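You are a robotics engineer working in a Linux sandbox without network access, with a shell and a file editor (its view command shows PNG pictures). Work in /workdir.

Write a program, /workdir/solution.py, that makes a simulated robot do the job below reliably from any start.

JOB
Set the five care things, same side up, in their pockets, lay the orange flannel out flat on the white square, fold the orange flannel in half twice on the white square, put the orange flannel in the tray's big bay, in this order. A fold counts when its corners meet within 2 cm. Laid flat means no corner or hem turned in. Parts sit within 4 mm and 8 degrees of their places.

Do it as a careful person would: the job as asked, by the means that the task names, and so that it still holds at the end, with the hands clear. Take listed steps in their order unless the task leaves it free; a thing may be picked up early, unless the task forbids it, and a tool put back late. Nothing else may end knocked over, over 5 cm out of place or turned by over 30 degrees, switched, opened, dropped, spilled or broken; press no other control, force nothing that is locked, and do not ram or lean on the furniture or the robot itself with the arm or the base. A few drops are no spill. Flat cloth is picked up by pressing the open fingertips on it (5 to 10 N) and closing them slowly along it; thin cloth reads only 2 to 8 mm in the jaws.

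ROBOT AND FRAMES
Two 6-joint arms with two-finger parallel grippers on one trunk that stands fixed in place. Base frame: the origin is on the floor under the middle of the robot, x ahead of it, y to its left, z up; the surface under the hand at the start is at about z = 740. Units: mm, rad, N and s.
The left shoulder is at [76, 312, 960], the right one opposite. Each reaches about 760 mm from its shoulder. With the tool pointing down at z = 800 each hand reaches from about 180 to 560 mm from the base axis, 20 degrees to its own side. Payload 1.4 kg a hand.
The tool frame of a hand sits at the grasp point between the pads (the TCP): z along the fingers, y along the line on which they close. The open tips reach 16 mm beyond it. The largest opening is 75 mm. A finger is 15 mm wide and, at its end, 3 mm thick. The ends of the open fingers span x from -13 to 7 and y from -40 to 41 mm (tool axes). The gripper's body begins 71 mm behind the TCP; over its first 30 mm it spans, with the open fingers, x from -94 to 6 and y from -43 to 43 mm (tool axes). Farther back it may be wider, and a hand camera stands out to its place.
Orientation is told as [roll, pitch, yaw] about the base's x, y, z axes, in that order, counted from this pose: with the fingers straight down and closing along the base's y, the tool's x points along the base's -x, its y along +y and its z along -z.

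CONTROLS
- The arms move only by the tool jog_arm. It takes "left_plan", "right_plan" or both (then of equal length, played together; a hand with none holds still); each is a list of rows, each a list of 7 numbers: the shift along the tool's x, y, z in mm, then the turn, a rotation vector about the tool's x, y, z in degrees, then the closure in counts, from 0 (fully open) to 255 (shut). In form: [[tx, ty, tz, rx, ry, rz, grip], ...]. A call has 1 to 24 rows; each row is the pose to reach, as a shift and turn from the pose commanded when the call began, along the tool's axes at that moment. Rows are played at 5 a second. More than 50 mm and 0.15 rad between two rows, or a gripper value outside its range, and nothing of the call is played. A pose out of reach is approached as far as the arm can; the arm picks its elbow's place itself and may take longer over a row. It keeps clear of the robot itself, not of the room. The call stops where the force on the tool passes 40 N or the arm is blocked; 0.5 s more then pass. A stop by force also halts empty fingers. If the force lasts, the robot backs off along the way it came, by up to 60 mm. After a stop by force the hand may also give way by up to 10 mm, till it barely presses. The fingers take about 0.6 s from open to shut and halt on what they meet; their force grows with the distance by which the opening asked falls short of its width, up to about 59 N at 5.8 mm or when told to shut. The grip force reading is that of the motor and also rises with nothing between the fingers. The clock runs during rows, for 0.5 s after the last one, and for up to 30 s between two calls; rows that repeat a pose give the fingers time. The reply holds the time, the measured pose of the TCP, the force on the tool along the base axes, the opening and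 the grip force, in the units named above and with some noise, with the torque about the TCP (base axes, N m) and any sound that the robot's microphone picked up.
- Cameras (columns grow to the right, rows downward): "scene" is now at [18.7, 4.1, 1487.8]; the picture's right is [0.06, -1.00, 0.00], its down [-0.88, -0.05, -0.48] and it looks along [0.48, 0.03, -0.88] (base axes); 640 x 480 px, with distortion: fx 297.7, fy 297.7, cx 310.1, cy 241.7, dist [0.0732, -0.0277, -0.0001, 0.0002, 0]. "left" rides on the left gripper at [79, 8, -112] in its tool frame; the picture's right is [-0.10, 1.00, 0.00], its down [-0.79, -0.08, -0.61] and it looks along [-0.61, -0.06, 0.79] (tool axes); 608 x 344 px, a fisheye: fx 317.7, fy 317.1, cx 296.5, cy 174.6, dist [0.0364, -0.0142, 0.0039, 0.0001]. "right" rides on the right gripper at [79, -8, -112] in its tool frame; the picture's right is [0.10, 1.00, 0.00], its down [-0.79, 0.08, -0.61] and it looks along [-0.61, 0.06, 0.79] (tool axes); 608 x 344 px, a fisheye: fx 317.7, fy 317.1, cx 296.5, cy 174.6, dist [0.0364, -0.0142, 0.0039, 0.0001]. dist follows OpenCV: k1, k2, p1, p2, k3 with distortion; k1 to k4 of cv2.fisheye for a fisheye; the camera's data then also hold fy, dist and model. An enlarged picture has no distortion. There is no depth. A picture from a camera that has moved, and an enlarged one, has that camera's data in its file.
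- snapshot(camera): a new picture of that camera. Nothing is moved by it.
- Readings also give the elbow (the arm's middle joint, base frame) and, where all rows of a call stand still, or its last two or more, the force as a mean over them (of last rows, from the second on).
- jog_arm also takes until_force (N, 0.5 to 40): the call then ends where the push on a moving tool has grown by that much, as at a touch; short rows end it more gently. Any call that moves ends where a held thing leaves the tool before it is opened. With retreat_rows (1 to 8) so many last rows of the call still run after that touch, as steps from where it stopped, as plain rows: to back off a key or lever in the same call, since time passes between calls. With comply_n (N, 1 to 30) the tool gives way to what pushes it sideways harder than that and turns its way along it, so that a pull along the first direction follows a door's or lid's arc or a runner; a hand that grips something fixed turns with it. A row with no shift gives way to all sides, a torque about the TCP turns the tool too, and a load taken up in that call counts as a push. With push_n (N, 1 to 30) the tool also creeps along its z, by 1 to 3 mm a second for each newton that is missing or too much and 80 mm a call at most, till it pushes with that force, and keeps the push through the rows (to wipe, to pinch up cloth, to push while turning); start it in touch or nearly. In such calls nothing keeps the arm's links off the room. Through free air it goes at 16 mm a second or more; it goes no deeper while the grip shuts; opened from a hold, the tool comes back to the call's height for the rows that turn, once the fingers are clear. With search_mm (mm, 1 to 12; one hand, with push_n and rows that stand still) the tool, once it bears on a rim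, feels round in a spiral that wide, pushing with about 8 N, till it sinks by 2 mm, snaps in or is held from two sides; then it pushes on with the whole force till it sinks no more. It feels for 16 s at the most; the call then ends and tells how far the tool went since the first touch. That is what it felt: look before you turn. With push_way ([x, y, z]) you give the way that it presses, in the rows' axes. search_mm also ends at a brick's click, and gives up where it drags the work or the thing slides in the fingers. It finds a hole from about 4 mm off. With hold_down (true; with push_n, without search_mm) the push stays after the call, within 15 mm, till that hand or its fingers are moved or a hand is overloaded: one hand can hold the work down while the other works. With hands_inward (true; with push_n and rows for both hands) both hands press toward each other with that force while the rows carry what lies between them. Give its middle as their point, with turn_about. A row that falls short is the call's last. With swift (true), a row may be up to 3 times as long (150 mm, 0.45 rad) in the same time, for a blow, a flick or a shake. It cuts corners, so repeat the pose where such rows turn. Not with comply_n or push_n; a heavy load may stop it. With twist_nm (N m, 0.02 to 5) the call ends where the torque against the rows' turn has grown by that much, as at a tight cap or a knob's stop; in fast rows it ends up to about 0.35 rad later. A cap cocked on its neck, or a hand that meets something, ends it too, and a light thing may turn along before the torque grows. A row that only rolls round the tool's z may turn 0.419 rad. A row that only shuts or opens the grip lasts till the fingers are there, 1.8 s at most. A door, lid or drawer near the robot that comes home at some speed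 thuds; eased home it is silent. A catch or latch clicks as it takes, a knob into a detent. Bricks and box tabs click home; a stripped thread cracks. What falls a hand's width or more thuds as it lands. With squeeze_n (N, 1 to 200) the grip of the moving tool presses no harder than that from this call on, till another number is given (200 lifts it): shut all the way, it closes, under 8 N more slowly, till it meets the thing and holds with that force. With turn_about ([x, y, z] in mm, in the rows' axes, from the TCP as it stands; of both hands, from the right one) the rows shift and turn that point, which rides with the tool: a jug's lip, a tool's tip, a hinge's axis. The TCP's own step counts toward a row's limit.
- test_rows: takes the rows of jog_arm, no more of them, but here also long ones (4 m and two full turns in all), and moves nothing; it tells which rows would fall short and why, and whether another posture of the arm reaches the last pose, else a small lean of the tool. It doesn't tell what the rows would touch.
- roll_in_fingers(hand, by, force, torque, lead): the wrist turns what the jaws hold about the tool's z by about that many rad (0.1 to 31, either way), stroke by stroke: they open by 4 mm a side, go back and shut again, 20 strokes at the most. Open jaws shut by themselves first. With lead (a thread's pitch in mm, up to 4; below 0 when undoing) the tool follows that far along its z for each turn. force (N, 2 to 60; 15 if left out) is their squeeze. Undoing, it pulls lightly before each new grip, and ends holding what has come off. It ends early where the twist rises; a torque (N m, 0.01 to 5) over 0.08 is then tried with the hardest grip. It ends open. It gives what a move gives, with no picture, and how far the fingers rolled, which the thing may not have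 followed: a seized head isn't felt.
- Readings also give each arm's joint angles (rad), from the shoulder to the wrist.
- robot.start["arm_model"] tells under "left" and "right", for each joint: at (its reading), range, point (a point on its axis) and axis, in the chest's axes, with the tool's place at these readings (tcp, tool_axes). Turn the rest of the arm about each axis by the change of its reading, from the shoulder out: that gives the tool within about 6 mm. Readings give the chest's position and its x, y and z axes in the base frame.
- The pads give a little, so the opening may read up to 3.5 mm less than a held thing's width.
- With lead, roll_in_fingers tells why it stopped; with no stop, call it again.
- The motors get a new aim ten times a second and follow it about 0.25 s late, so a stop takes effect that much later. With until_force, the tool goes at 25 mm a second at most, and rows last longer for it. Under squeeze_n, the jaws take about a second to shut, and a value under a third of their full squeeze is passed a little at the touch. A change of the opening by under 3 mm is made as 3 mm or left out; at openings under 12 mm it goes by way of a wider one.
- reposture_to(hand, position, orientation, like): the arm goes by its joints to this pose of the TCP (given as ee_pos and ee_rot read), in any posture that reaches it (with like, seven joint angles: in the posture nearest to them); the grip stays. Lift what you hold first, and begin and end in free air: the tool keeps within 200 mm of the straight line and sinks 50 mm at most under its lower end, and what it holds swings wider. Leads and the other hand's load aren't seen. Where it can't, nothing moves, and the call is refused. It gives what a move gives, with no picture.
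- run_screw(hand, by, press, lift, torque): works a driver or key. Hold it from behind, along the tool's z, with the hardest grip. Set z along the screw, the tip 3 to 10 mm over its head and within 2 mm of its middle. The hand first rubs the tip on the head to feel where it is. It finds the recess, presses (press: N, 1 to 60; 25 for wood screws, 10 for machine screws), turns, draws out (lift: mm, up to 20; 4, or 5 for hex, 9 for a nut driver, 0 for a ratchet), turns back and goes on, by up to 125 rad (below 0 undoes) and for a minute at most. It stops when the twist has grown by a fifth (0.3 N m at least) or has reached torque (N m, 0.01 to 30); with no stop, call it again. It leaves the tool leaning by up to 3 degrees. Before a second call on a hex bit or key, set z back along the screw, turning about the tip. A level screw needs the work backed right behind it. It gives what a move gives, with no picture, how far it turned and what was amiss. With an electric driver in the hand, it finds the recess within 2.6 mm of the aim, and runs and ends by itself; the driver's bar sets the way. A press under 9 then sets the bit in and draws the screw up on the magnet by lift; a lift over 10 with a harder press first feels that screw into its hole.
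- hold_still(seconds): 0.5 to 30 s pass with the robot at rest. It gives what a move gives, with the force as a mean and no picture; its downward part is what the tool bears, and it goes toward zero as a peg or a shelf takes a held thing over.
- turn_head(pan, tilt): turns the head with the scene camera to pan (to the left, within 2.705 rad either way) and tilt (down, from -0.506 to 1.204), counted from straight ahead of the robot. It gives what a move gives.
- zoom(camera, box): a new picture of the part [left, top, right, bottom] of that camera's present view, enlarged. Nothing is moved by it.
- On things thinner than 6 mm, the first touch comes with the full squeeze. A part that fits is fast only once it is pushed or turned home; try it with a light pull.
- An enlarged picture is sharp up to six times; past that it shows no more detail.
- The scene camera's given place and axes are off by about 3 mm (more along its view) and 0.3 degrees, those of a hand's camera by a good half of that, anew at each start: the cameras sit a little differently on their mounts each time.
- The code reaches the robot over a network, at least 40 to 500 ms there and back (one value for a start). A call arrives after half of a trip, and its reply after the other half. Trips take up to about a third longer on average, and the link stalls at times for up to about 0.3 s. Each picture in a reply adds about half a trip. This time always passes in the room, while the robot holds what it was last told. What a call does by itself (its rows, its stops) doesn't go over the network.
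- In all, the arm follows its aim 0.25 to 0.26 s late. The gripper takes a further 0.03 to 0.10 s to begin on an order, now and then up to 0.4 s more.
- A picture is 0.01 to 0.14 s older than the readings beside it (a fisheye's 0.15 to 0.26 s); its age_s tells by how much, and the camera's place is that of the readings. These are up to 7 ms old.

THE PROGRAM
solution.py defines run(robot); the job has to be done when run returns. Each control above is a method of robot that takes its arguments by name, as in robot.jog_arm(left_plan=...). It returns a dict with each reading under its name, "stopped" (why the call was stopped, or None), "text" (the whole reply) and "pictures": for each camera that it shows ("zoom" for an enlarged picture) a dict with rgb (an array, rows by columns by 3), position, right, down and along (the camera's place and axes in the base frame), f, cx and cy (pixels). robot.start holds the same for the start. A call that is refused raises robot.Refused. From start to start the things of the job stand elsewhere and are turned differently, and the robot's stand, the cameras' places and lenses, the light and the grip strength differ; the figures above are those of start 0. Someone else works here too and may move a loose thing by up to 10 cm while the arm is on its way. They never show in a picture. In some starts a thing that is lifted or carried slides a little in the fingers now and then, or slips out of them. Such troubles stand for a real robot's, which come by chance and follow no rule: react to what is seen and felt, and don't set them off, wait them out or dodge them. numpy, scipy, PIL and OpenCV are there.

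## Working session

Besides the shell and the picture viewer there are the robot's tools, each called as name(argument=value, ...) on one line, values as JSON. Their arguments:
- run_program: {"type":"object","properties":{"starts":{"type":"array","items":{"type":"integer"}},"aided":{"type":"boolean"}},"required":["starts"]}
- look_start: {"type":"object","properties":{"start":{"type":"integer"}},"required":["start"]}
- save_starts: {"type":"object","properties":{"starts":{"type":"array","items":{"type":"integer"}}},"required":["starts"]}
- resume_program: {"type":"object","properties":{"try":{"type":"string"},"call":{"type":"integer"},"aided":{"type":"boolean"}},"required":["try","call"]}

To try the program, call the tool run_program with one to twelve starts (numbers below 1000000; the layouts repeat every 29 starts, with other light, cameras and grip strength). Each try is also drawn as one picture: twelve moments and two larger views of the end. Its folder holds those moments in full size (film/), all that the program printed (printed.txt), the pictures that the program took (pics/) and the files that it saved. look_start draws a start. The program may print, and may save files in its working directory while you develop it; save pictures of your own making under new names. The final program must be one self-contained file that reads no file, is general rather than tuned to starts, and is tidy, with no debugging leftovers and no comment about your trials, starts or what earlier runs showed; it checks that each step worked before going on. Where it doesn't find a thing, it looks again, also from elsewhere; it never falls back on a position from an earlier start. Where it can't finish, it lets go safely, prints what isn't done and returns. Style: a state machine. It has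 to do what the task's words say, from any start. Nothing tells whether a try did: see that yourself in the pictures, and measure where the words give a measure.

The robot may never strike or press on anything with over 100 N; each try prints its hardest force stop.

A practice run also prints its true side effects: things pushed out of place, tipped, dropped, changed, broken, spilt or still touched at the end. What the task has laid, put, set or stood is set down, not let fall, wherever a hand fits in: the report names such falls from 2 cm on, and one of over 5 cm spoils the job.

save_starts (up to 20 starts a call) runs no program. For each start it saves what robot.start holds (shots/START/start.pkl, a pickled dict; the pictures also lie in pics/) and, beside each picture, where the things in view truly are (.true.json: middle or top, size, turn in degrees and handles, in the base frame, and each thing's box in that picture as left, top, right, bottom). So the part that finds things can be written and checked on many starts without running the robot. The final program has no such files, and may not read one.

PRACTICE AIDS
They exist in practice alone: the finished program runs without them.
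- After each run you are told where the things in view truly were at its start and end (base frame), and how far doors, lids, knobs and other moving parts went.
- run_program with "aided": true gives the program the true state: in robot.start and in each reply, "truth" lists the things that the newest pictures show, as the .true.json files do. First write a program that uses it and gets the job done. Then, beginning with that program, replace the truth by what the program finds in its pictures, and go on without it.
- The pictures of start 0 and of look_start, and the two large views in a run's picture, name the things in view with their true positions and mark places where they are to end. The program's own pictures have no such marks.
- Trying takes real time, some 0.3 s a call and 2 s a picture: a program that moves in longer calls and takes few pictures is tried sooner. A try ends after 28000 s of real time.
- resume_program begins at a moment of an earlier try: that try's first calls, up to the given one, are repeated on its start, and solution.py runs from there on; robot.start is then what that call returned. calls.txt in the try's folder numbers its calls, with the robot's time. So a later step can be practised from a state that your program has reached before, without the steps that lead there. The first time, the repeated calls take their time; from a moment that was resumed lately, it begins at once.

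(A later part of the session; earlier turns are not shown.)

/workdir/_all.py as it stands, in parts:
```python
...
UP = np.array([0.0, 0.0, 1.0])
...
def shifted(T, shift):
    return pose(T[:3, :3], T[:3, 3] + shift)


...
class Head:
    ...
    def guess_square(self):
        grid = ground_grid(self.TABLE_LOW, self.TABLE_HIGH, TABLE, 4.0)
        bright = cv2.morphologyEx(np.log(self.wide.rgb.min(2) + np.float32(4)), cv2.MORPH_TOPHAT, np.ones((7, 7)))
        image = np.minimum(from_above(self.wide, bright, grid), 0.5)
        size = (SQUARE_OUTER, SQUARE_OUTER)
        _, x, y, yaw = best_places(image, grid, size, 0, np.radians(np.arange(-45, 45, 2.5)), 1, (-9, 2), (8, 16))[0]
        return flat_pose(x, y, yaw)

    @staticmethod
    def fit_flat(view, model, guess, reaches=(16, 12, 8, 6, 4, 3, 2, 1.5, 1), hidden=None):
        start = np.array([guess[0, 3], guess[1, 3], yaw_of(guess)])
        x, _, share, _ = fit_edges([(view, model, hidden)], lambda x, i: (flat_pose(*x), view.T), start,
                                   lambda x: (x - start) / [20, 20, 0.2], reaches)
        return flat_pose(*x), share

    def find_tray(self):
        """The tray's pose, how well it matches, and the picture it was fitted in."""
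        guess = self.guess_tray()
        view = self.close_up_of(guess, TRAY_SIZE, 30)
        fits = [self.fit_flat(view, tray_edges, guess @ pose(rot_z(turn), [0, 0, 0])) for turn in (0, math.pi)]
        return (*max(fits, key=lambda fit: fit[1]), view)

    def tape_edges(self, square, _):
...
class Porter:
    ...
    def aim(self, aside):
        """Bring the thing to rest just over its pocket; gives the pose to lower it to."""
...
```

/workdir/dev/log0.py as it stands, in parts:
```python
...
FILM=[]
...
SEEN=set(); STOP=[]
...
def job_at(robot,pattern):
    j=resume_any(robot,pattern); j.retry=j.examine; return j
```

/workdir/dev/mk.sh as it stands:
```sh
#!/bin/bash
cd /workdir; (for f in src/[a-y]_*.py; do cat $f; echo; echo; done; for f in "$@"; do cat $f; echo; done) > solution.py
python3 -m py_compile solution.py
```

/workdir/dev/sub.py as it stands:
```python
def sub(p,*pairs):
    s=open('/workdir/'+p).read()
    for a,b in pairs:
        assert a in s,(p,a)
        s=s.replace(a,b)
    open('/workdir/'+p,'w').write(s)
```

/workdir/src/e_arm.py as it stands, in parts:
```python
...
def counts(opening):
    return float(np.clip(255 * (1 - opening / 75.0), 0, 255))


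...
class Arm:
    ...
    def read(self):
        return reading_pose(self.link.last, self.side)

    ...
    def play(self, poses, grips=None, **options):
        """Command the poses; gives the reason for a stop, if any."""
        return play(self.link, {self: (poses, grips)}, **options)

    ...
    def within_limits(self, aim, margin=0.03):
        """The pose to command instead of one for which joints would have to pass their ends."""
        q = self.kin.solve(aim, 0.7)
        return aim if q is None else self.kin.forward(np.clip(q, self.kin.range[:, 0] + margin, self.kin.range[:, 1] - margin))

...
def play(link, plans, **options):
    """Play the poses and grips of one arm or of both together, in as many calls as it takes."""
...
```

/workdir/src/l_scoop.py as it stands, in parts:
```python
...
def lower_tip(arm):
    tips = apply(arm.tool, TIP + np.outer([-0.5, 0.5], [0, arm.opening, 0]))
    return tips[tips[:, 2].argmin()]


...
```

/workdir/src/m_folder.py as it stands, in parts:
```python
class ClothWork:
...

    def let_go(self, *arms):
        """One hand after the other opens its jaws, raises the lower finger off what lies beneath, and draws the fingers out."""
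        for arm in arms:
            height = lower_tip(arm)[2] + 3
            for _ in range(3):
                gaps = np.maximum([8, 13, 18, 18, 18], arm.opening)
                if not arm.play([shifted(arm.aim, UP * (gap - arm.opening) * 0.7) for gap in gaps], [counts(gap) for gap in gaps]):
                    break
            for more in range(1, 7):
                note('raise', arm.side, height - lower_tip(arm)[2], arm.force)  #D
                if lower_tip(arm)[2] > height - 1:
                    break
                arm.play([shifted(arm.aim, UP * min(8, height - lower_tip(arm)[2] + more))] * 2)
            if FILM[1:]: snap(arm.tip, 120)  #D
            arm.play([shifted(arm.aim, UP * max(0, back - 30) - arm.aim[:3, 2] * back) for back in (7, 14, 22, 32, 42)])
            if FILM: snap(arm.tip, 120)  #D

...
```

```bash
cd /workdir; cat src/n_second.py; cat src/l_scoop.py
```

```text
class HemWork(ClothWork):
    """Clamps hems that lie on each other at the flannel's right side, near a corner.

    GAPS: the openings through which the left hand gathers them, BACK from their edge; STEP: how much lower its outer
    finger is held, to bear hard enough to take the lowest layer along; LEAD: how much farther out that finger is told
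    to go as it lets the hems out again; FLAP and BITE: how far from the corner and how deep the hems are clamped;
    LEAST: the jaws' reading that shows all of them to be caught."""

    GAPS, BACK, STEP, LEAD, FLAP, BITE, LEAST = (68, 49, 42), 25.0, 2.0, 5.0, 20.0, 20.0, 2.15

    def hem(self, flannel, corner):
        """The point of the flannel's right edge at which it is clamped near this corner."""
        outward = unit(flannel.along * Flannel.CORNERS[corner, 0])
        return flannel.reach_from(flannel.corners[corner] - outward * self.FLAP, -across(flannel.along))

    def straddle(self, edge, way, outward, inset):
        """Set the left hand's open fingertips on the flannel, the outer one so far inside its edge."""
        arm, point = self.left, edge - outward * (inset + self.GAPS[0] / 2)
        tool = nudged(fingertips(point, 0, angle_of(-way), 0.65), [0, 0, 0, *(across(outward) * self.STEP / self.GAPS[0])], point)
        arm.grip = counts(self.GAPS[0])
        self.hands.travel({arm: shifted(tool, UP * 30)}, 4)
        self.hands.sight(arm, arm.picture(), rough=True)
        self.hands.press({arm: tool}, 3)

    def bear_down(self, way, force):
        """Press the left hand's fingertips down, and a little along the way, since they lean against it."""
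        arm = self.left
        for give in (0.15, 0.2, 0.25, 0.3, 0.35):
            note('borne', arm.force, arm.torque)  #D
            if arm.force[2] > force - 4:
                break
            arm.play([shifted(arm.aim, (way * 0.9 - UP) * give * (force - arm.force[2]))] * 2)

    def gather(self, gap, outward, lead=0.0):
        """Close or open the left hand's fingers by the outer one alone, which keeps its height and takes the flannel
        along. lead: how much farther out the hand is told to go, for the play in its joints."""
        arm = self.left
        for _ in range(3):
            gaps, tip = np.linspace(arm.opening, gap, 6)[[1, 2, 3, 4, 5, 5]], apply(arm.aim, TIP)
            moves = [[*(outward * (lead + (g - arm.opening) / 2)), *(across(outward) * self.STEP * (1 / g - 1 / arm.opening))] for g in gaps]
            stopped = arm.play([nudged(arm.aim, move, tip) for move in moves], [counts(g) for g in gaps])
            note('gathered', arm.opening, arm.tip, arm.force, stopped)  #D
            if not stopped or abs(arm.opening - gap) < 3:
                break

    def clamp_hems(self, flannel, corner, tries):
        """The left hand gathers the hems into an arch, the right one slides a finger in, and the left one lets the
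        arch out again. The right one then slides along toward the corner and shuts."""
        left, way = self.left, across(flannel.along)
        hem, outward, corner = self.hem(flannel, corner), unit(flannel.along * Flannel.CORNERS[corner, 0]), flannel.corners[corner]
        scoop = Scoop.find(self.table, self.right, hem, way)
        if scoop is None:
            raise Trouble("the flannel is out of reach")
        self.straddle(flannel.reach_from(hem + way * self.BACK, outward), way, outward, (10, 14, 7)[tries % 3])
        force = min(27, 18 + 3 * tries)
        for gap in self.GAPS[1:]:
            self.bear_down(way, force)
            self.gather(gap, outward)
            hem = level(left.tip) - way * self.BACK
            if gap == self.GAPS[1]:
                scoop.touch_down(self.hands, hem + across(way) * 6 - scoop.way * 20)
            door, height = scoop.opening_in(hem, way, gap / 2 - 11)
            if height > 6:
                door = scoop.enter(door, self.BITE / 2)
                break
        self.bear_down(way, force)
        self.gather(self.GAPS[0] - 8, outward, self.LEAD)
        if height > 6:
            scoop.slide(door + scoop.way * self.BITE)
        self.hands.lift_off([left], 25)
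        self.hands.back_off(left, 55)
        if height <= 6:
            raise Trouble("the flannel's hems did not rise")
        scoop.slide(level(scoop.tip) + outward * max(0.0, (corner - scoop.tip) @ outward - self.FLAP) + way * 2)
        lack = self.BITE - scoop.bite()
        if lack > 4:
            scoop.slide(level(scoop.tip) + way * min(lack + 2, 12))
        if not scoop.clamp(self.LEAST * (1 if tries < 4 else 0.85)):
            raise Trouble("the flannel's hems were not caught")
        if FILM: tipshot(scoop.arm, 60)  #D
        return scoop


class SecondFold(HemWork):
    """Clamps both far corners of the doubled flannel and turns that end over, like a page, onto the near end."""

    def best_places(self):
        """Places on the square for the doubled flannel, first those at which the hands have most room."""
        middle = self.table.square[:3, 3]
        places = [level([np.clip(392, middle[0] - 35, middle[0] + 35), middle[1] + aside]) for aside in range(85, -50, -10)]

        def awkwardness(place):
            hems = max(Scoop.awkwardness(self.table, self.right, place + [108, aside, 0], toward(math.pi / 2)) for aside in (-58, -72))
            crease = Scoop.awkwardness(self.table, self.left, place + [115, 70, 0], toward(-math.pi / 2))
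            return hems + crease / 2 + abs(place[1] - 125) / 800

        return sorted(places, key=awkwardness)

    def lies_ready(self, flannel, spare):
        """Whether it lies lengthwise, with room for the right hand at its hems."""
        corners = flannel.corners
        length = corners[1:3].mean(0) - corners[[0, 3]].mean(0)
        return (np.linalg.norm(length) > flannel.SIDE - 16 - spare and abs(angle_of(length)) < 0.13 + spare / 100
                and np.linalg.norm(flannel.middle - self.best_places()[0]) < 25 + spare
                and Scoop.find(self.table, self.right, self.hem(flannel, 1), across(flannel.along)) is not None)

    def turn_strip(self, flannel):
        """Draw both ends round and apart till it lies lengthwise, with the hems toward the right hand."""
        corners = flannel.corners
        length = max(corners[2:].mean(0) - corners[:2].mean(0), corners[1:3].mean(0) - corners[[0, 3]].mean(0), key=np.linalg.norm)
        holds = flannel.middle + np.outer([1, -1], length / 2 - unit(length) * 26)
        self.swing(holds, flannel.middle, self.best_places(), -angle_of(length) * 1.07,
                   2 + max(0.0, flannel.SIDE - np.linalg.norm(length)) / 2)

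    def clamp_crease(self, flannel, along):
        """The left hand clamps the crease near the far corner. Gives the scoop, and the flannel as it lay before."""
        way = across(along)
        crease = flannel.reach_from(flannel.corners[2] - along * self.FLAP, way)
        scoop = Scoop.find(self.table, self.left, crease, -way)
        for depth in (18, 24, 30) if scoop else ():
            self.left.grip = counts(scoop.GAPE)
            self.hands.travel({self.left: scoop.pose(crease - scoop.way * 30, 30, opening=scoop.GAPE)}, 1, 45)
            flannel = self.look()
            crease = flannel.reach_from(flannel.corners[2] - along * self.FLAP, way)
            scoop.touch_down(self.hands, crease - scoop.way * 18)
            scoop.slide(crease + scoop.way * depth)
            if scoop.clamp(1.0):
                return scoop, flannel
            self.let_go(self.left)
        raise Trouble("the flannel's crease was not caught")

    def page(self, scoop, start, end):
        """The poses in which a clamp goes over in an arch and turns upside down, as far as the arm allows."""
        arm, radius, tools = scoop.arm, np.linalg.norm(end - start) / 2, []
        options = sorted(itertools.product(np.arange(0, 0.6, 0.05), np.arange(0, 1.4, 0.1), (0, 0.1, -0.1, 0.2, -0.2, 0.3, -0.3)),
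                         key=lambda option: np.sum((np.array(option) * [2, 1, 2.5]) ** 2))
        for angle in np.arange(1, 13) / 12 * math.pi:
            reach = radius * (1 - 0.1 * abs(math.sin(2 * angle))) - 6 * math.sin(angle)
            point = (start + end) / 2 - unit(end - start) * reach * math.cos(angle)
            height = 3 + angle + reach * math.sin(angle)
            for steeper, less, turn in options:
                tool = scoop.rolled(point, height, 0.52 - 0.3 * math.sin(angle) + steeper, arm.sign * (angle - less), turn)
                lowest = apply(tool, hand_points(5, 46))[:, 2].min() - TABLE - scoop.floor
                if lowest > min(height - 6, 14) and hand_is_clear(self.table, arm, tool, 20, 19):
                    tools.append(tool)
                    if angle > 3 or abs(angle - 1.57) < 0.1: note('page', arm.side, steeper, less, turn)  #D
                    break
            else:
                raise Trouble("the flannel is out of reach")
        return tools

    def fold(self, flannel, tries):
        corners, along = flannel.corners, flannel.along
        way, width = across(along), np.linalg.norm(corners[3] - corners[0])
        hems = self.clamp_hems(flannel, 1, tries)
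        crease, flannel = self.clamp_crease(flannel, along)
        flaps = [(corners[1] - hems.tip) @ along + 6, (flannel.corners[2] - crease.tip) @ along + 3]
        slack = width - self.BITE - 16 - (crease.tip - hems.tip) @ way
        self.left.move(crease.pose(level(crease.tip) + way * np.clip(slack, 0, 25), 4), step=6, rest=2)
        scoops = [hems, crease]
        starts = [level(scoop.tip) for scoop in scoops]
        note('flaps', width, slack, np.array(flaps), 'true', ((truly() - starts[0]) @ np.array([along, way]).T).round())  #D
        ends = [near + along * flap + way * depth for near, flap, depth in zip(flannel.corners[[0, 3]], flaps, (self.BITE, -16))]
        ends[1] = ends[0] + unit(ends[1] - ends[0]) * (np.linalg.norm(starts[1] - starts[0]) - 10)
        pages = [self.page(scoop, start, end) for scoop, start, end in zip(scoops, starts, ends)]
        stations = [{self.right: first, self.left: second} for first, second in zip(*pages)]
        home = {arm: arm.tool for arm in stations[0]}
        try:
            self.carry(stations[:3], 14, 3)
            if hems.leaves_layer(56, 0):
                raise Trouble("one of the flannel's hems was missed")
        except Trouble:
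            self.hands.together({arm: [station[arm] for station in (stations[1], stations[0], home)] for arm in home}, 14, 2)
            raise
        self.carry(stations[3:], 14, 2)
        self.make_up_lag(stations[-1])
        if FILM: snap(corners[[0, 3]].mean(0) + along * 50, 120)  #D
        self.let_go(*home)


class Stower(HemWork):
    """Takes the folded flannel by its corners with the right hand, and lays it in the tray's bay."""

    LEAD, LEAST = 2.0, 3.55
    LIFT = ((8, 0, 40, 0.6), (35, 0, 90, 0.8), (60, 0, 140, 1.0), (60, 0, 190, 1.0))
    TOW = np.array([(72, 0, 190, 1.0), (72, 0, 150, 1.0), (62, 0, 122, 1.0), (38, 4, 96, 0.9), (10, 14, 66, 0.8),
                    (-17, 28, 38, 0.7), (-31, 37, 19, 0.7), (-37, 42, 11, 0.7)])

    @classmethod
    def tows(cls, table, arm, margin):
        """The ways to lay the hanging flannel in the bay, each as its awkwardness and its poses."""
        for turn, share, quarter in itertools.product((0, 0.15, -0.15, 0.3, -0.3), (1, 0.6), (0, 1, -1)):
            scoop = Scoop(arm, wrap(yaw_of(table.tray), math.pi / 2) + quarter * math.pi / 2 + turn)
            tools = scoop.track(table, level(apply(table.tray, BAY_CENTRE)), cls.TOW * [1, share, 1, 1], margin)
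            if tools:
                dips = np.arcsin([-tool[2, 2] for tool in tools])
                yield np.abs(dips - cls.TOW[:, 3]).sum() + 3 * abs(turn) - share, tools

    @classmethod
    def reaches_bay(cls, table, arm, spare=12.0):
        """Whether the bay will be in reach, with some spare, when all things sit in their pockets."""
        full = copy.copy(table)
        full.tray = shifted(table.tray, toward(arm.bearing(table.tray[:3, 3])) * spare)
        full.things = [Thing(kind, full.pocket_pose(pocket), pocket) for kind in KINDS for pocket in kind.pockets]
        return any(cls.tows(full, arm, 11))

    def way_in(self):
        """The poses that lay the flannel in the bay best."""
        tows = list(self.tows(self.table, self.right, 11)) or list(self.tows(self.table, self.right, 5))
        if not tows:
            raise Trouble("the bay is out of reach")
        note('tow', min(tows, key=lambda tow: tow[0])[0], len(tows))  #D
        return min(tows, key=lambda tow: tow[0])[1]

    def awkwardness(self, hem, along):
        """How hard it is for the right hand to take the flannel up by its hems at this place."""
        scoop = Scoop.find(self.table, self.right, hem, across(along))
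        liftable = scoop and scoop.track(self.table, hem + scoop.way * 22, self.LIFT, 11)
        return Scoop.awkwardness(self.table, self.right, hem, across(along)) if liftable else math.inf

    def lies_ready(self, flannel, spare):
        return self.awkwardness(self.hem(flannel, 0), flannel.along) < 0.49 + spare

    def draw_near(self, flannel):
        """Draw the flannel under the open left hand to where the right hand has room at its side."""
        middle, turn = flannel.middle, -flannel.turn
        places = sorted((level([x, y]) for x in range(345, 440, 15) for y in range(90, 241, 30)), key=lambda place: np.linalg.norm(place - middle) / 2000
                        + max(self.awkwardness(place + [x, -70, 0], toward(0)) for x in (-55, -30)))
        spins = ([fingertips(middle + (place - middle) * s, 0, flannel.turn + yaw + turn * s) for s in np.linspace(0, 1, 5)]
                 for place in places for yaw in (math.pi / 4, -math.pi / 4))
        spin = next((tools for tools in spins if all(hand_is_clear(self.table, self.left, tool, 75) for tool in tools)), None)
        if spin is None:
            raise Trouble("the flannel is out of reach")
        self.left.grip = counts(75)
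        self.draw_along({self.left: spin}, 8)

    def stow(self, flannel, tries):
        tow = self.way_in()
        scoop = self.clamp_hems(flannel, 0, tries)
        self.hands.park(self.left)
        lift = scoop.track(self.table, level(scoop.tip), self.LIFT, 5)
        if lift is None:
            raise Trouble("the flannel is out of reach")
        self.carry([{self.right: lift[0]}], 10, 3)
        if scoop.leaves_layer(19, 7):
            raise Trouble("a layer of the flannel was missed")
        self.carry([{self.right: tool} for tool in lift[1:]], 16, 1)
        if FILM: snap(self.right.tip, 120)  #D
        self.carry([{self.right: tow[0]}], 22, 4)
        self.carry([{self.right: tool} for tool in tow[1:4]], 12, 1)
        if FILM: snap(self.right.tip, 140)  #D
        self.carry([{self.right: tool} for tool in tow[4:]], 12, 2)
        self.make_up_lag({self.right: tow[-1]})
        note('towed', self.right.tip - apply(tow[-1], TIP), self.right.force)  #D
        if FILM: snap(self.right.tip, 140)  #D
        self.let_go(self.right)

    def out_of_bay(self, flannel):
        """The shift that would bring all of the flannel inside the bay's walls."""
        points = apply(inverse(self.table.tray), flannel.view.on_plane(flannel.pixels, TABLE + BAY_FLOOR + 8)) - BAY_CENTRE
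        beyond = np.maximum(np.array([points.max(0), -points.min(0)])[:, :2] - np.array(BAY_SIZE) / 2, 0)
        return self.table.tray[:3, :2] @ (beyond[1] - beyond[0])

    def nudge(self, flannel, shift):
        """Draw the flannel a little farther into the bay, by its leading side."""
        start = flannel.middle + unit(shift) * 25
        drag = self.stroke(self.right, start, start + shift + unit(shift) * 10)
        if drag is None:
            raise Trouble("the flannel is out of reach")
        drag.tool = shifted(drag.tool, UP * (BAY_FLOOR + 8))
        self.hands.draw([drag], 7)
def fingertips(point, height, yaw, tilt=0.0, lean=0.0):
    R = tool_axes(yaw, tilt, lean)
    return pose(R, level(point, height) - R @ TIP)


def lower_tip(arm):
    tips = apply(arm.tool, TIP + np.outer([-0.5, 0.5], [0, arm.opening, 0]))
    return tips[tips[:, 2].argmin()]


def hands_apart(one, other):
    """The gap between two shut hands at these poses."""
    return np.linalg.norm(apply(one, hand_points(5))[:, None] - apply(other, hand_points(5)), axis=-1).min()


def arm_line(arm, tool):
    """Points along the middle of the arm's two long links, when the hand is at a pose within its reach."""
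    shoulder, elbow, wrist = arm.kin.chain(arm.easy_joints(tool, 0.0))[1][1:4]
    return np.vstack([np.linspace(shoulder, elbow, 8), np.linspace(elbow, wrist, 12)])


def hand_is_clear(table, arm, tool, opening=5, margin=9, fold=math.pi):
    """Whether the arm reaches the pose with its elbow folded no more than told, clear of the robot,
    and with the hand clear of all but the table and the flannel."""
    q = arm.easy_joints(tool, 0.52)
    if q is None or q[2] > fold or np.linalg.norm(np.maximum(arm.kin.chain(q)[1][3, ::2] - [PLATFORM_EDGE, PLATFORM_TOP], 0)) < 58:
        return False
    points = np.maximum(apply(tool, hand_points(opening, 46)), [0, -np.inf, TABLE + BAY_FLOOR + margin + 1])
    return table.clearance(points, "cloth") > margin


def orange_at(view, points):
    """At which of the points of a grid a hand's camera sees the flannel."""
    colours = tints(view)
    return from_above(view, np.float32(colours[..., 0] - colours[..., 1]), points) > 0.9


class Scoop:
    """A hand that holds the flannel's edge flat, with one finger under it and one on it.

    heading: the way the fingers point, with the hand's camera toward the robot's middle;
    dip: how steeply they point down with the jaws open. As the jaws shut, they must point down more."""

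    GAPE, FINGER = 58.0, 2.85

    def __init__(self, arm, heading, dip=0.33):
        self.arm, self.heading, self.side, self.dip = arm, heading, arm.sign, dip
        self.way, self.floor, self.place = toward(heading), 0.0, None

    @classmethod
    def find(cls, table, arm, point, way):
        """A scoop that can slide under the flannel's edge at the point, as near as may be along the way; or None."""
        places = ((-20, 0, 0, cls.GAPE), (-20, 0, 30, cls.GAPE), (22, 10, 0, cls.GAPE), (22, -10, 0, cls.GAPE), (22, 0, 2, 3))
        options = itertools.product((0.33, 0.38, 0.45, 0.53, 0.62, 0.72), (0, 0.1, -0.1, 0.2, -0.2, 0.3, -0.3))
        for dip, turn in sorted(options, key=lambda option: option[0] + abs(option[1]) / 2):
            scoop = cls(arm, angle_of(way) + turn, dip)
            if all(hand_is_clear(table, arm, scoop.pose(point + scoop.way * depth + across(way) * aside, height, opening=gap), gap)
                   for depth, aside, height, gap in places):
                return scoop
        return None

    @classmethod
    def awkwardness(cls, table, arm, point, way):
        """How far the best scoop at a point has to dip and turn."""
        scoop = cls.find(table, arm, point, way)
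        return scoop.dip + abs(scoop.heading - angle_of(way)) / 2 if scoop else math.inf

    def pose(self, point, height, dip=None, opening=3.0, turn=0.0):
        """The tool's pose with the lower fingertip over the point."""
        heading, dip = self.heading + turn, dip or self.dip + 0.18 * (1 - opening / self.GAPE)
        return fingertips(point + toward(heading) * math.sin(dip) * opening / 2, self.floor + height + math.cos(dip) * opening / 2,
                          heading + self.side * math.pi / 2, 0, self.side * (dip - math.pi / 2))

    def rolled(self, point, height, dip, roll, turn):
        """The pose of the shut jaws, rolled about the fingers."""
        tool = self.pose(point, height, dip, turn=turn)
        R = tool[:3, :3] @ rot_z(roll)
        return pose(R, apply(tool, TIP) - R @ TIP)

    def track(self, table, point, stations, margin):
        """Clear poses of the shut jaws at stations about the point (ahead, to the left, height, best dip); or None.
        Where they have to dip more, they leave room beneath for the flannel's bend."""
        tools = []
        for run, aside, height, best in stations:
            options = (self.pose(point + self.way * run + across(self.way) * aside, height + 18 * max(0.0, dip - best), dip)
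                       for dip in sorted(np.arange(0.3, 1.25, 0.1), key=lambda dip: abs(dip - best)))
            tools.append(next((tool for tool in options if hand_is_clear(table, self.arm, tool, 12, margin, 2.84)), None))
            if tools[-1] is None:
                return None
        return tools

    @property
    def tip(self):
        return lower_tip(self.arm)

    def work_jaws(self, opening):
        """Open or close the jaws while the lower finger stays just over the table."""
        arm, gaps = self.arm, np.linspace(self.arm.opening, opening, 9)[[1, 2, 3, 4, 5, 6, 7, 8, 8]]
        heights = np.linspace(self.tip[2] - TABLE - self.floor, 2, 4)[[1, 2] + [3] * 7]
        tools = [self.pose(level(self.tip), height, opening=max(3.0, gap)) for height, gap in zip(heights, gaps)]
        arm.play([arm.kin.forward(arm.need_joints(tool)) for tool in tools], [counts(gap) for gap in gaps])

    def touch_down(self, hands, point):
        """Set the lower fingertip on the table."""
        self.arm.grip = counts(self.GAPE)
        hands.press({self.arm: self.pose(point, 0, opening=self.GAPE)}, 2)
        self.floor = self.tip[2] - TABLE

    def slide(self, *points):
        """Slide the lower fingertip along the table; gives how far it lags behind the last point."""
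        arm = self.arm
        stopped = arm.move(*[self.pose(point, 0, opening=arm.opening) for point in points], step=4, rest=2, push_n=2, push_way=arm.down())
        note('slid', stopped, self.floor, (self.tip - points[-1]) @ self.way, (self.tip - points[-1]) @ across(self.way), arm.force)  #D
        if FILM[2:]: tipshot(arm, 60)  #D
        if stopped:
            raise Trouble(stopped)
        return level(points[-1]) - level(self.tip)

    def enter(self, door, depth):
        """Slide the finger in at a point of the flannel's edge; gives that point as it has to be aimed at."""
        lag = self.slide(door - self.way * 21, door - self.way * 9)
        self.slide(door + lag - self.way * 5, door + lag + self.way * depth)
        return door + lag

    def opening_in(self, edge, way, reach):
        """The nearest place within reach of a point of the flannel's edge at which that stands well off the table,
        and the height. way: square to the edge and into the flannel."""
        view, edge = self.arm.picture(), level(edge, self.floor - self.FINGER)
        spots, heights, eye = np.arange(-36, 37.0), np.arange(-14, 26, 0.5), view.T[:3, 3]
        for _ in range(3):
            profile = heights[orange_at(view, edge + spots[:, None, None] * across(way) + heights[:, None] * UP).argmax(1)]
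            if (profile > heights[0]).sum() < 20:
                raise Trouble("the flannel is not where it was")
            ray = edge + UP * np.percentile(profile[profile > heights[0]], 15) - eye
            edge = edge + way * ((eye + ray * (edge[2] - eye[2]) / ray[2] - edge) @ way)
        room = np.convolve(profile, np.ones(11) / 11, "same")
        best = np.where(np.abs(spots) <= reach, np.minimum(room, 12) - 0.05 * np.abs(spots), -np.inf).argmax()
        note('opening', spots[best], room[best], profile[::4], (edge - self.tip) @ way)  #D
        return edge + across(way) * spots[best], room[best]

    def bite(self):
        """How far the flannel is seen to cover the lower finger."""
        depths = np.arange(0, 45.0)
        covered = orange_at(self.arm.picture(), self.tip + UP * 1.5 - np.outer(depths, self.arm.tool[:3, 2]))
        note('bite', depths[covered].max(initial=0))  #D
        return depths[covered].max(initial=0)

    def clamp(self, least):
        """Shut the jaws just over the table; gives whether they hold cloth that is at least this thick."""
        for attempt in range(3):
            if attempt:
                self.work_jaws(26)
            self.work_jaws(least + 5)
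            self.arm.shut()
            if self.arm.opening < least + 5:
                break
        self.place = level(self.tip)
        return self.arm.opening > least

    def leaves_layer(self, ahead, aside):
        """Whether some of the flannel still lies on the table, in a patch so far ahead and aside of where it was clamped."""
        ahead, aside = np.arange(ahead - 18, ahead + 19, 2.0)[:, None, None], np.arange(aside - 8, aside + 9, 2.0)[:, None]
        orange = orange_at(self.arm.picture(), self.place + ahead * self.way - aside * self.side * across(self.way))
        note('beneath', orange.mean(), self.arm.opening)  #D
        return orange.mean() > 0.15
```

```bash
cd /workdir; python3 - <<'E'
exec(open('/workdir/dev/sub.py').read())
sub('src/m_folder.py',
("""                if not arm.play([shifted(arm.aim, UP * (gap - arm.opening) * 0.7) for gap in gaps], [counts(gap) for gap in gaps]):
""","""                if not self.shift(arm, [UP * (gap - arm.opening) * 0.7 for gap in gaps], [counts(gap) for gap in gaps]):
"""),
("""                arm.play([shifted(arm.aim, UP * min(8, height - lower_tip(arm)[2] + more))] * 2)
""","""                self.shift(arm, [UP * min(8, height - lower_tip(arm)[2] + more)] * 2)
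"""),
("""            arm.play([shifted(arm.aim, UP * max(0, back - 30) - arm.aim[:3, 2] * back) for back in (7, 14, 22, 32, 42)])
""","""            self.shift(arm, [UP * max(0, back - 30) - arm.aim[:3, 2] * back for back in (7, 14, 22, 32, 42)])
"""),
("""    def let_go(self, *arms):
""","""    @staticmethod
    def shift(arm, shifts, grips=None):
        \"\"\"Take a hand through these shifts from its present aim; gives why it was stopped, if it was.\"\"\"
        return arm.play([arm.within_limits(shifted(arm.aim, shift)) for shift in shifts], grips)

    def let_go(self, *arms):
"""))
E
grep -n "def play" -A22 src/e_arm.py | head -80; grep -n "def within_limits" -A14 src/e_arm.py
cat > dev/c4.py <<'E'
@guarded
def run(robot):
    j=job_at(robot,'163_start164/ck_fold_again.pkl'); STOP.append('look'); SEEN.add('fold_again'); FILM.append(1); FILM.append(1)
    j.run(j.examine)
E
cat dev/log0.py; cat src/z_main.py; cat dev/main.py
```

```text
211:    def play(self, poses, grips=None, **options):
212-        """Command the poses; gives the reason for a stop, if any."""
213-        return play(self.link, {self: (poses, grips)}, **options)
214-
215-    def move(self, *goals, step=40.0, rest=0, lead=0.0, **options):
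216-        path = self.path(goals, step, after=self.aim_joints() - lead)
217-        poses = self.poses([q + lead for q in path])
218-        return self.play(poses + poses[-1:] * rest, **options)
219-
220-    def need_joints(self, goal):
221-        q = self.joints_for(goal)
222-        if q is None:
223-            raise Trouble(f"the {self.side} hand does not reach {np.round(goal[:3, 3])}")
224-        return q
225-
226-    def settle(self, goal, onward, tolerance=1.0, tries=4):
227-        """Come to rest right on the goal, about to go on toward the pose `onward`.
228-
229-        Friction holds each joint back from its command by an amount that stays the same as long as
230-        it moves the same way. So the arm takes a run-up, and learns by how much the command must lead."""
231-        target = self.need_joints(goal)
232-        way = self.need_joints(between(goal, onward, 10 / np.linalg.norm(onward[:3, 3] - goal[:3, 3]))) - target
233-        self.sense = np.where(np.abs(way) > 0.0008, np.sign(way), self.sense)
--
276:def play(link, plans, **options):
277-    """Play the poses and grips of one arm or of both together, in as many calls as it takes."""
278-    length = max(len(poses) for poses, _ in plans.values())
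279-    for first in range(0, length, 24):
280-        rows, ends = {}, {}
281-        for arm, (poses, grips) in plans.items():
282-            take = [min(i, len(poses) - 1) for i in range(first, min(length, first + 24))]
283-            rows[arm.side + "_plan"] = arm.rows([poses[i] for i in take], grips and [grips[i] for i in take])
284-            ends[arm] = poses[take[-1]]
285-        reply = link.call("jog_arm", **rows, **options)
286-        stopped = reply["stopped"] or ("a row fell short" if "hand out of reach" in reply["text"] else None)
287-        for arm, end in ends.items():
288-            arm.grip, arm.adrift = rows[arm.side + "_plan"][-1][6], arm.adrift or bool(stopped) or "push_n" in options
289-            if "push_n" in options:
290-                arm.creep = arm.aim[:3, :3] @ options["push_way"]
291-            arm.aim = arm.read() if stopped else end
292-            if "push_n" in options:
293-                arm.allow_for_creep()
294-        if stopped:
295-            return stopped
296-    return None
297-
298-
266:    def within_limits(self, aim, margin=0.03):
267-        """The pose to command instead of one for which joints would have to pass their ends."""
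268-        q = self.kin.solve(aim, 0.7)
269-        return aim if q is None else self.kin.forward(np.clip(q, self.kin.range[:, 0] + margin, self.kin.range[:, 1] - margin))
270-
271-    def set_opening(self, opening, rows=1, rest=1, **options):
272-        grips = list(np.linspace(self.grip, counts(opening), rows + 1)[1:]) + [counts(opening)] * rest
273-        return self.play([self.aim] * len(grips), grips, **options)
274-
275-
276-def play(link, plans, **options):
277-    """Play the poses and grips of one arm or of both together, in as many calls as it takes."""
278-    length = max(len(poses) for poses, _ in plans.values())
279-    for first in range(0, length, 24):
280-        rows, ends = {}, {}
import pickle, io
LOG=[]; NOTES=[]
_call=Link.call
def _logged(self,name,**k):
    r=_call(self,name,**k)
    rec={a:b for a,b in r.items() if a!='pictures'}
    if r.get('pictures'):
        rec['pictures']={c:{a:b for a,b in p.items() if a!='rgb'} for c,p in r['pictures'].items()}
    LOG.append((name,k,rec))
    return r
Link.call=_logged
def note(*a):
    NOTES.append(f'[{len(LOG)}] '+' '.join(str(np.round(x,2).tolist()) if isinstance(x,(np.ndarray,np.floating,float)) else str(x) for x in a))
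def dump(robot,extra=None):
    open('notes.txt','w').write('\n'.join(NOTES)+'\n')
    pickle.dump(({a:b for a,b in robot.start.items() if a!='pictures'},LOG,extra),open('log.pkl','wb'))
def guarded(body):
    def run(robot):
        try: body(robot)
        except Exception:
            import traceback; note(traceback.format_exc()); print('EXC')
        finally: dump(robot)
    return run
def truth_of(r,name):
    return [t for t in r['truth'] if name in t['name']]
def last_truth():
    for n,k,r in LOG[::-1]:
        if r.get('truth') and r.get('pictures'): return r['truth']
def true_miss(p):
    t=last_truth()
    if not t: return ''
    key=p.kind.name.split()[-1]; tray=[x for x in t if 'care tray' in x['name']]
    c=[x for x in t if key in x['name'] and 'goal' not in x['name']]
    if not c or not tray: return 'no truth'
    T=flat_pose(*tray[0]['centre'][:2],math.radians(tray[0]['yaw']))
    m=min((apply(inverse(T),x['centre'])-[*p.leg.pocket,POCKET_FLOOR+p.kind.height/2] for x in c),key=np.linalg.norm)
    return 'TRUE '+str(m.round(1))
def true_cloth():
    t=last_truth(); c=[x for x in t or [] if 'orange' in x['name'] and 'own_corners' in x]
    if not c: return ''
    C=np.array(c[0]['own_corners']); g=lambda i,j:(C[j]-C[i])[:2].round().astype(int).tolist()
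    if np.linalg.norm(C[0]-C[2])<90: return f'TRUE2 max {max(np.linalg.norm(a-b) for a in C for b in C):.0f} rel {g(0,1)} {g(0,2)} {g(0,3)} at {C[0].round().tolist()}'
    if np.linalg.norm(C[0]-C[1])<70: return f'TRUE1 gaps {g(0,1)} {g(3,2)} at {C[[0,3]].round().tolist()}'
    return 'TRUE '+str(C[:,:2].round().astype(int).tolist())
JOB=[]; BASE=[0]
def checkpoint(name):
    job=JOB[0]; robot=job.link.robot; job.link.robot=None
    import sys,types
    class P(pickle.Pickler):
        def persistent_id(s,o):
            if isinstance(o,Kind): return ('kind',KINDS.index(o.upright),o.upright.lying.index(o) if o is not o.upright else -1)
        def reducer_override(s,o):
            if type(o).__name__ in globals() and globals()[type(o).__name__] is type(o) and hasattr(o,'__dict__') and type(o).__name__!='Rotation':
                return (types.SimpleNamespace,(),{**o.__dict__,'_cls':type(o).__name__})
            return NotImplemented
    P(open(f'ck_{name}.pkl','wb')).dump(job); job.link.robot=robot; note('checkpoint',name,BASE[0]+len(LOG))
def resume(robot,path):
    import types
    class U(pickle.Unpickler):
        def persistent_load(s,p): return KINDS[p[1]] if p[2]<0 else KINDS[p[1]].lying[p[2]]
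        def find_class(s,m,n): return Box if n=='SimpleNamespace' else super().find_class(m,n)
    class Box:
        def __setstate__(s,d): d=dict(d); c=globals().get(d.pop('_cls')); s.__dict__.update(d); c and setattr(s,'__class__',c)
    job=U(open(path,'rb')).load(); job.link.robot=robot; JOB[:]=[job]; return job
def snap(p,r=110):
    JOB[0].head.close_up([level(p)+[x,y,0] for x in (-r*.75,r*.75) for y in (-r,r)]); note('snap',true_cloth())
def variant(first):
    import glob,os
    return int(os.path.basename(sorted(glob.glob('/workdir/runs/*'))[-1])[:3])-first
def own():
    JOB[0].head.overview()
    return np.array([x for x in last_truth() if 'orange' in x['name'] and 'own_corners' in x][0]['own_corners'])
def tipshot(arm,r=40):
    arm.picture()
def let_go(self):
    L=self.left; L.set_opening(24,4,2); L.move(shifted(L.tool,[-22,0,6]),shifted(L.tool,[-25,0,50]),step=8); self.hands.park()
FILM=[]
def resume_any(robot,pattern):
    import glob
    p=np.array(list(robot.start['pictures'].values())[0]['position']); best=None
    for path in glob.glob('/workdir/runs/'+pattern):
        j=resume(robot,path); d=np.linalg.norm((inverse(j.head.error)@j.head.wide.T)[:3,3]-p)
        if best is None or d<best[0]: best=(d,path)
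    note('resumed',best[1][14:],best[0]); return resume(robot,best[1])
def peek(arm,p,r=80):
    v=arm.picture(); u=v.project(np.array(p)[None])[0]; u=np.clip(u,[r,r],[608-r,344-r])
    JOB[0].link.call('zoom',camera=arm.side,box=[int(u[0]-r),int(u[1]-r),int(u[0]+r),int(u[1]+r)])
def wall(arm,p,along,name,r=60):
    v=arm.picture(); u=v.project(np.array(p)[None]+UP*8)[0]; u=np.clip(u,[r,r],[608-r,344-r])
    z=View(JOB[0].link.call('zoom',camera=arm.side,box=[int(u[0]-r),int(u[1]-r),int(u[0]+r),int(u[1]+r)])['pictures']['zoom'])
    z.T=v.T@inverse(v.read@v.mount)@z.T
    G=p+np.arange(-36,36,.25)[None,:,None]*along+np.arange(26,-10,-.25)[:,None,None]*UP
    im=np.ascontiguousarray(from_above(z,z.rgb,G)); im[104,::20]=255; im[100:108,::40]=255; im[::4,144]=255
    cv2.imwrite(f'w_{name}.png',im[...,::-1])
def truly():
    t=[x for x in last_truth() or [] if 'orange' in x['name'] and 'own_corners' in x]
    return np.array(t[0]['own_corners']) if t else np.zeros((4,3))
SEEN=set(); STOP=[]
class Halt(Exception): pass
def stage(job,state):
    n=state.__name__
    if n in ('spread','fold_once','fold_again','spin','stow') and n not in SEEN:
        SEEN.add(n); JOB[:]=[job]; keep=(job.retry,job.flannel,job.step); job.retry=job.flannel=job.step=None
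        checkpoint(n); job.retry,job.flannel,job.step=keep
    if n in STOP: raise Halt(n)
def job_at(robot,pattern):
    j=resume_any(robot,pattern); j.retry=j.examine; return j
class Stuck(Exception):
    """The job can't be finished."""


class Job:
    """The state machine. Each state is a method that gives the next state, or None at the end."""

    STEPS = ("set the care things in their pockets", "lay the flannel out flat", "fold the flannel once",
             "fold the flannel again", "put the flannel in the bay", "put the tray back")
    VIEWS = ((0.0, 1.1), (0.25, 1.0), (-0.25, 1.0), (0.0, 0.9), (0.1, 1.15), (-0.1, 1.05))

    def __init__(self, robot):
        self.link = Link(robot)
        self.head, self.hands = Head(self.link), Hands(self.link, None)
        self.table = self.survey = self.step = self.flannel = self.tray_before = None
        self.done, self.counts, self.drawn, self.retry = 0, collections.Counter(), np.zeros(3), self.find
        self.trims = {"left": -2.5, "right": -0.5}

    def count(self, what, limit, complaint):
        """Count one more try at something; gives the number of earlier ones."""
        self.counts[what] += 1
        if self.counts[what] > limit:
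            raise Stuck(complaint)
        return self.counts[what] - 1

    def run(self, state=None):
        state = state or self.find
        while state:
            note('STATE', state.__name__, self.link.last['time_s'])  #D
            stage(self, state)  #D
            try:
                state = state()
            except (Trouble, self.link.robot.Refused) as trouble:
                note('TROUBLE', trouble)  #D
                print(f"Trouble: {trouble}.")
                state = self.look_elsewhere if isinstance(trouble, Missing) else self.recover
            except Stuck as reason:
                note('STUCK', reason)  #D
                print(f"Not done: {'; '.join(self.STEPS[self.done:])} ({reason}).")
                state = self.stop

    def recover(self):
        """Let go of the flannel after trouble, and take up the work from a new look."""
        self.count("trouble", 25, "there was too much trouble")
        if self.table:
            ClothWork(self.hands, self.head).give_up()
        return self.retry

    def stop(self):
        with contextlib.suppress(Trouble, self.link.robot.Refused):
            if self.table:
                ClothWork(self.hands, self.head).give_up()
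            self.hands.park()

    def look_elsewhere(self):
        """Turn the head another way, for something that is not to be seen."""
        self.recover()
        view = self.VIEWS[self.count("view", len(self.VIEWS), "something is not to be found")]
        self.hands.park()
        self.head.turn(*view, self.table and self.table.square)
        return self.retry

    def find(self):
        """Find the tray and the square, and let the arms learn their errors."""
        self.hands.park()
        self.table = self.hands.table = Table(*self.head.find_fixtures())
        self.survey = Survey(self.head, self.table)
        self.survey.all()
        for arm in self.hands.arms:
            self.hands.calibrate(arm)
        self.retry = self.look
        return self.plan

    def look(self):
        self.hands.park()
        self.survey.all()
        if self.tray_before is not None:
            self.drawn += self.table.tray[:3, 3] - self.tray_before[:3, 3]
            self.tray_before = None
        return self.plan

    def plan(self):
        """Choose the next move with the care things or the tray."""
        self.count("plan", 36, "the care things do not get into their pockets")
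        planner, right = Planner(self.table, self.hands.arms), self.hands.right
        things = sorted((thing for thing in self.table.things if not thing.pocket), key=lambda thing: KINDS.index(thing.kind.upright))
        if not things and len(self.table.things) < sum(len(kind.pockets) for kind in KINDS):
            raise Missing("a care thing is not to be seen")
        self.step = None
        if self.table.bay_empty and not Stower.reaches_bay(self.table, right):
            self.step = planner.draw_tray(lambda after: Stower.reaches_bay(after.table, right, 25))
        elif not things and (not self.table.bay_empty or Stower.reaches_bay(planner.with_tray_moved(-self.drawn).table, right, 25)):
            self.step = planner.tray_back(-self.drawn)
        self.step = self.step or planner.next_step(things)
        if self.step:
            self.hands.park(*[arm for arm in self.hands.arms if arm is not self.step.arm])
            return self.carry if isinstance(self.step, Leg) else self.drag
        if things:
            self.count("no way", 2, "a care thing is out of reach")
            return self.look
        self.done = max(self.done, 1)
        return self.examine if self.table.bay_empty else self.finish

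    def carry(self):
        leg = self.step
        note('LEG', leg.thing.kind.name, leg.arm.side, leg.grasps[0].tilt, leg.grasps[0].across, leg.pocket, leg.thing.T[:2, 3], leg.goal[:2, 3], leg.cost)  #D
        porter = Porter(self.hands, leg)
        try:
            porter.run()
        except Trouble as trouble:
            note('TROUBLE', trouble)  #D
            print(f"Trouble: {trouble}.")
            if porter.hold is None:
                self.table.mishaps.append((porter.origin[:2, 3], leg.headings[0]))
            porter.give_up()
        return self.look

    def drag(self):
        drag, table = self.step, self.table
        note('DRAG', drag.thing and drag.thing.kind.name, drag.on_top, drag.arm.side, drag.tool[:3, 3], drag.tool[:3, 2], drag.shift, drag.outcome[:2, 3])  #D
        if drag.thing:
            table.mishaps.append((drag.thing.T[:2, 3], None))
            drag.thing.sure = False
        else:
            self.tray_before = table.tray
        if drag.on_top:
            self.hands.draw([drag], 5)
        else:
            self.hands.shove(drag)
        if drag.thing:
            drag.thing.T = drag.outcome
        else:
            table.move_tray(drag.outcome)
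        return self.look

    def examine(self):
        """Look at the flannel, check by its shape how far it has got, and choose the next step."""
        self.retry = self.examine
        self.hands.park()
        flannel = self.flannel = ClothWork(self.hands, self.head).look()
        if self.done >= 4 and self.table.on_tray(flannel.middle):
            return self.check_bay
        if self.done >= 3 and flannel.is_folded(2):
            self.done = 4
            return self.stow
        if self.done >= 2 and flannel.is_folded(1):
            self.done = 3
            return self.fold_again
        if self.done >= 3 and flannel.area < 0.7 * flannel.SIDE ** 2:
            self.done = 2
            raise Stuck("the folds have come out of shape")
        self.done = 1
        return self.spread

    def spread(self):
        spare = 8 * (self.count("spread", 20, "the flannel does not come to lie flat") >= 4)
        spreader = Spreader(self.hands, self.head)
        if not spreader.on_its_place(self.flannel, spare):
            spreader.draw_to_place(self.flannel)
        elif not self.flannel.is_flat(8):
            spreader.stretch(self.flannel)
        else:
            self.done = 2
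            return self.fold_once
        return self.examine

    def fold_once(self):
        tries = self.count("fold", 8, "the flannel is not pinched up evenly")
        FirstFold(self.hands, self.head).fold(self.flannel, (40, 44, 37, 48)[tries % 4], 11 + tries, self.trims)
        return self.examine

    def fold_again(self):
        folder = SecondFold(self.hands, self.head)
        if folder.lies_ready(self.flannel, 6 * self.counts["turn"]):
            folder.fold(self.flannel, self.count("fold again", 8, "the flannel's corners are not caught"))
        else:
            self.count("turn", 6, "the flannel can't be turned")
            folder.turn_strip(self.flannel)
        return self.examine

    def stow(self):
        self.survey.tray()
        stower = Stower(self.hands, self.head)
        if stower.lies_ready(self.flannel, 0.08 * self.counts["draw"]):
            stower.stow(self.flannel, self.count("stow", 7, "the folded flannel is not caught"))
        else:
            self.count("draw", 4, "the folded flannel can't be drawn within reach")
            stower.draw_near(self.flannel)
        return self.examine

    def check_bay(self):
        """Check that the flannel lies within the bay's walls; then have a last look at everything."""
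        self.survey.tray()
        stower = Stower(self.hands, self.head)
        shift = stower.out_of_bay(self.flannel)
        note('out of bay', shift)  #D
        if np.linalg.norm(shift) > 6:
            self.count("nudge", 3, "the flannel sticks out of the bay")
            stower.nudge(self.flannel, shift)
            return self.examine
        self.done, self.table.bay_empty, self.retry = 5, False, self.look
        return self.look

    def finish(self):
        if np.linalg.norm(self.drawn) > 45:
            raise Stuck("no hand gets at the tray")
        print("The job is done.")


def run(robot):
    Job(robot).run()
run=guarded(run)
```

```bash
cd /workdir; cp solution.py dev/sol_163.py; dev/mk.sh dev/log0.py src/z_main.py dev/c4.py
```

```text
(no output)
```

resume_program(try="163_start164", call=315, aided=true)

```text
start 164: the program ran to its end; ended at 1373 s after 464 calls; force stops 0; side effects: none; picture: runs/164_start164/film.png
truly, at the start (base frame, mm): wooden care tray middle [458.0, -107.0, 751.0], turned 173.0 degrees; small wax tin middle [571.0, 559.0, 753.0], turned 170.0 degrees; crepe eraser middle [468.0, -336.0, 754.0], turned 92.0 degrees; small wax tin middle [406.0, -428.0, 753.0], turned -24.0 degrees; cream jar middle [623.0, 393.0, 764.0], turned -155.0 degrees; welt brush middle [371.0, 363.0, 758.0], turned 146.0 degrees; orange flannel middle [502.0, 209.0, 749.0], its own corners [[412.0, 119.0, 741.0], [550.0, 56.0, 743.0], [595.0, 300.0, 741.0], [449.0, 358.0, 741.0]], 57% lying open; white square top [397.0, 180.0, 740.0], turned -90.0 degrees; tray's big bay top [523.0, -115.0, 745.0], turned 173.0 degrees
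truly, at the end (base frame, mm): wooden care tray middle [458.0, -108.0, 751.0], turned 173.0 degrees; small wax tin middle [400.0, -33.0, 762.0], turned 101.0 degrees; crepe eraser middle [318.0, -159.0, 763.0], turned 173.0 degrees; small wax tin middle [384.0, -168.0, 762.0], turned 19.0 degrees; cream jar middle [391.0, -99.0, 773.0], turned 143.0 degrees; welt brush middle [329.0, -55.0, 767.0], turned -6.0 degrees; orange flannel middle [362.0, 236.0, 748.0], its own corners [[327.0, 183.0, 741.0], [318.0, 186.0, 743.0], [332.0, 173.0, 746.0], [318.0, 178.0, 749.0]], 25% lying open; white square top [397.0, 180.0, 740.0], turned -90.0 degrees; tray's big bay top [524.0, -115.0, 745.0], turned 173.0 degrees
Trouble: one of the flannel's hems was missed.
Trouble: the left hand does not reach [515. 328. 785.].
Trouble: the flannel's hems did not rise.
Trouble: a layer of the flannel was missed.
Trouble: the flannel's hems did not rise.
Trouble: the flannel's hems did not rise.
Trouble: the flannel's hems did not rise.
Trouble: the flannel's hems did not rise.
Trouble: the flannel's hems did not rise.
Not done: fold the flannel once; fold the flannel again; put the flannel in the bay; put the tray back (the folds have come out of shape).
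```

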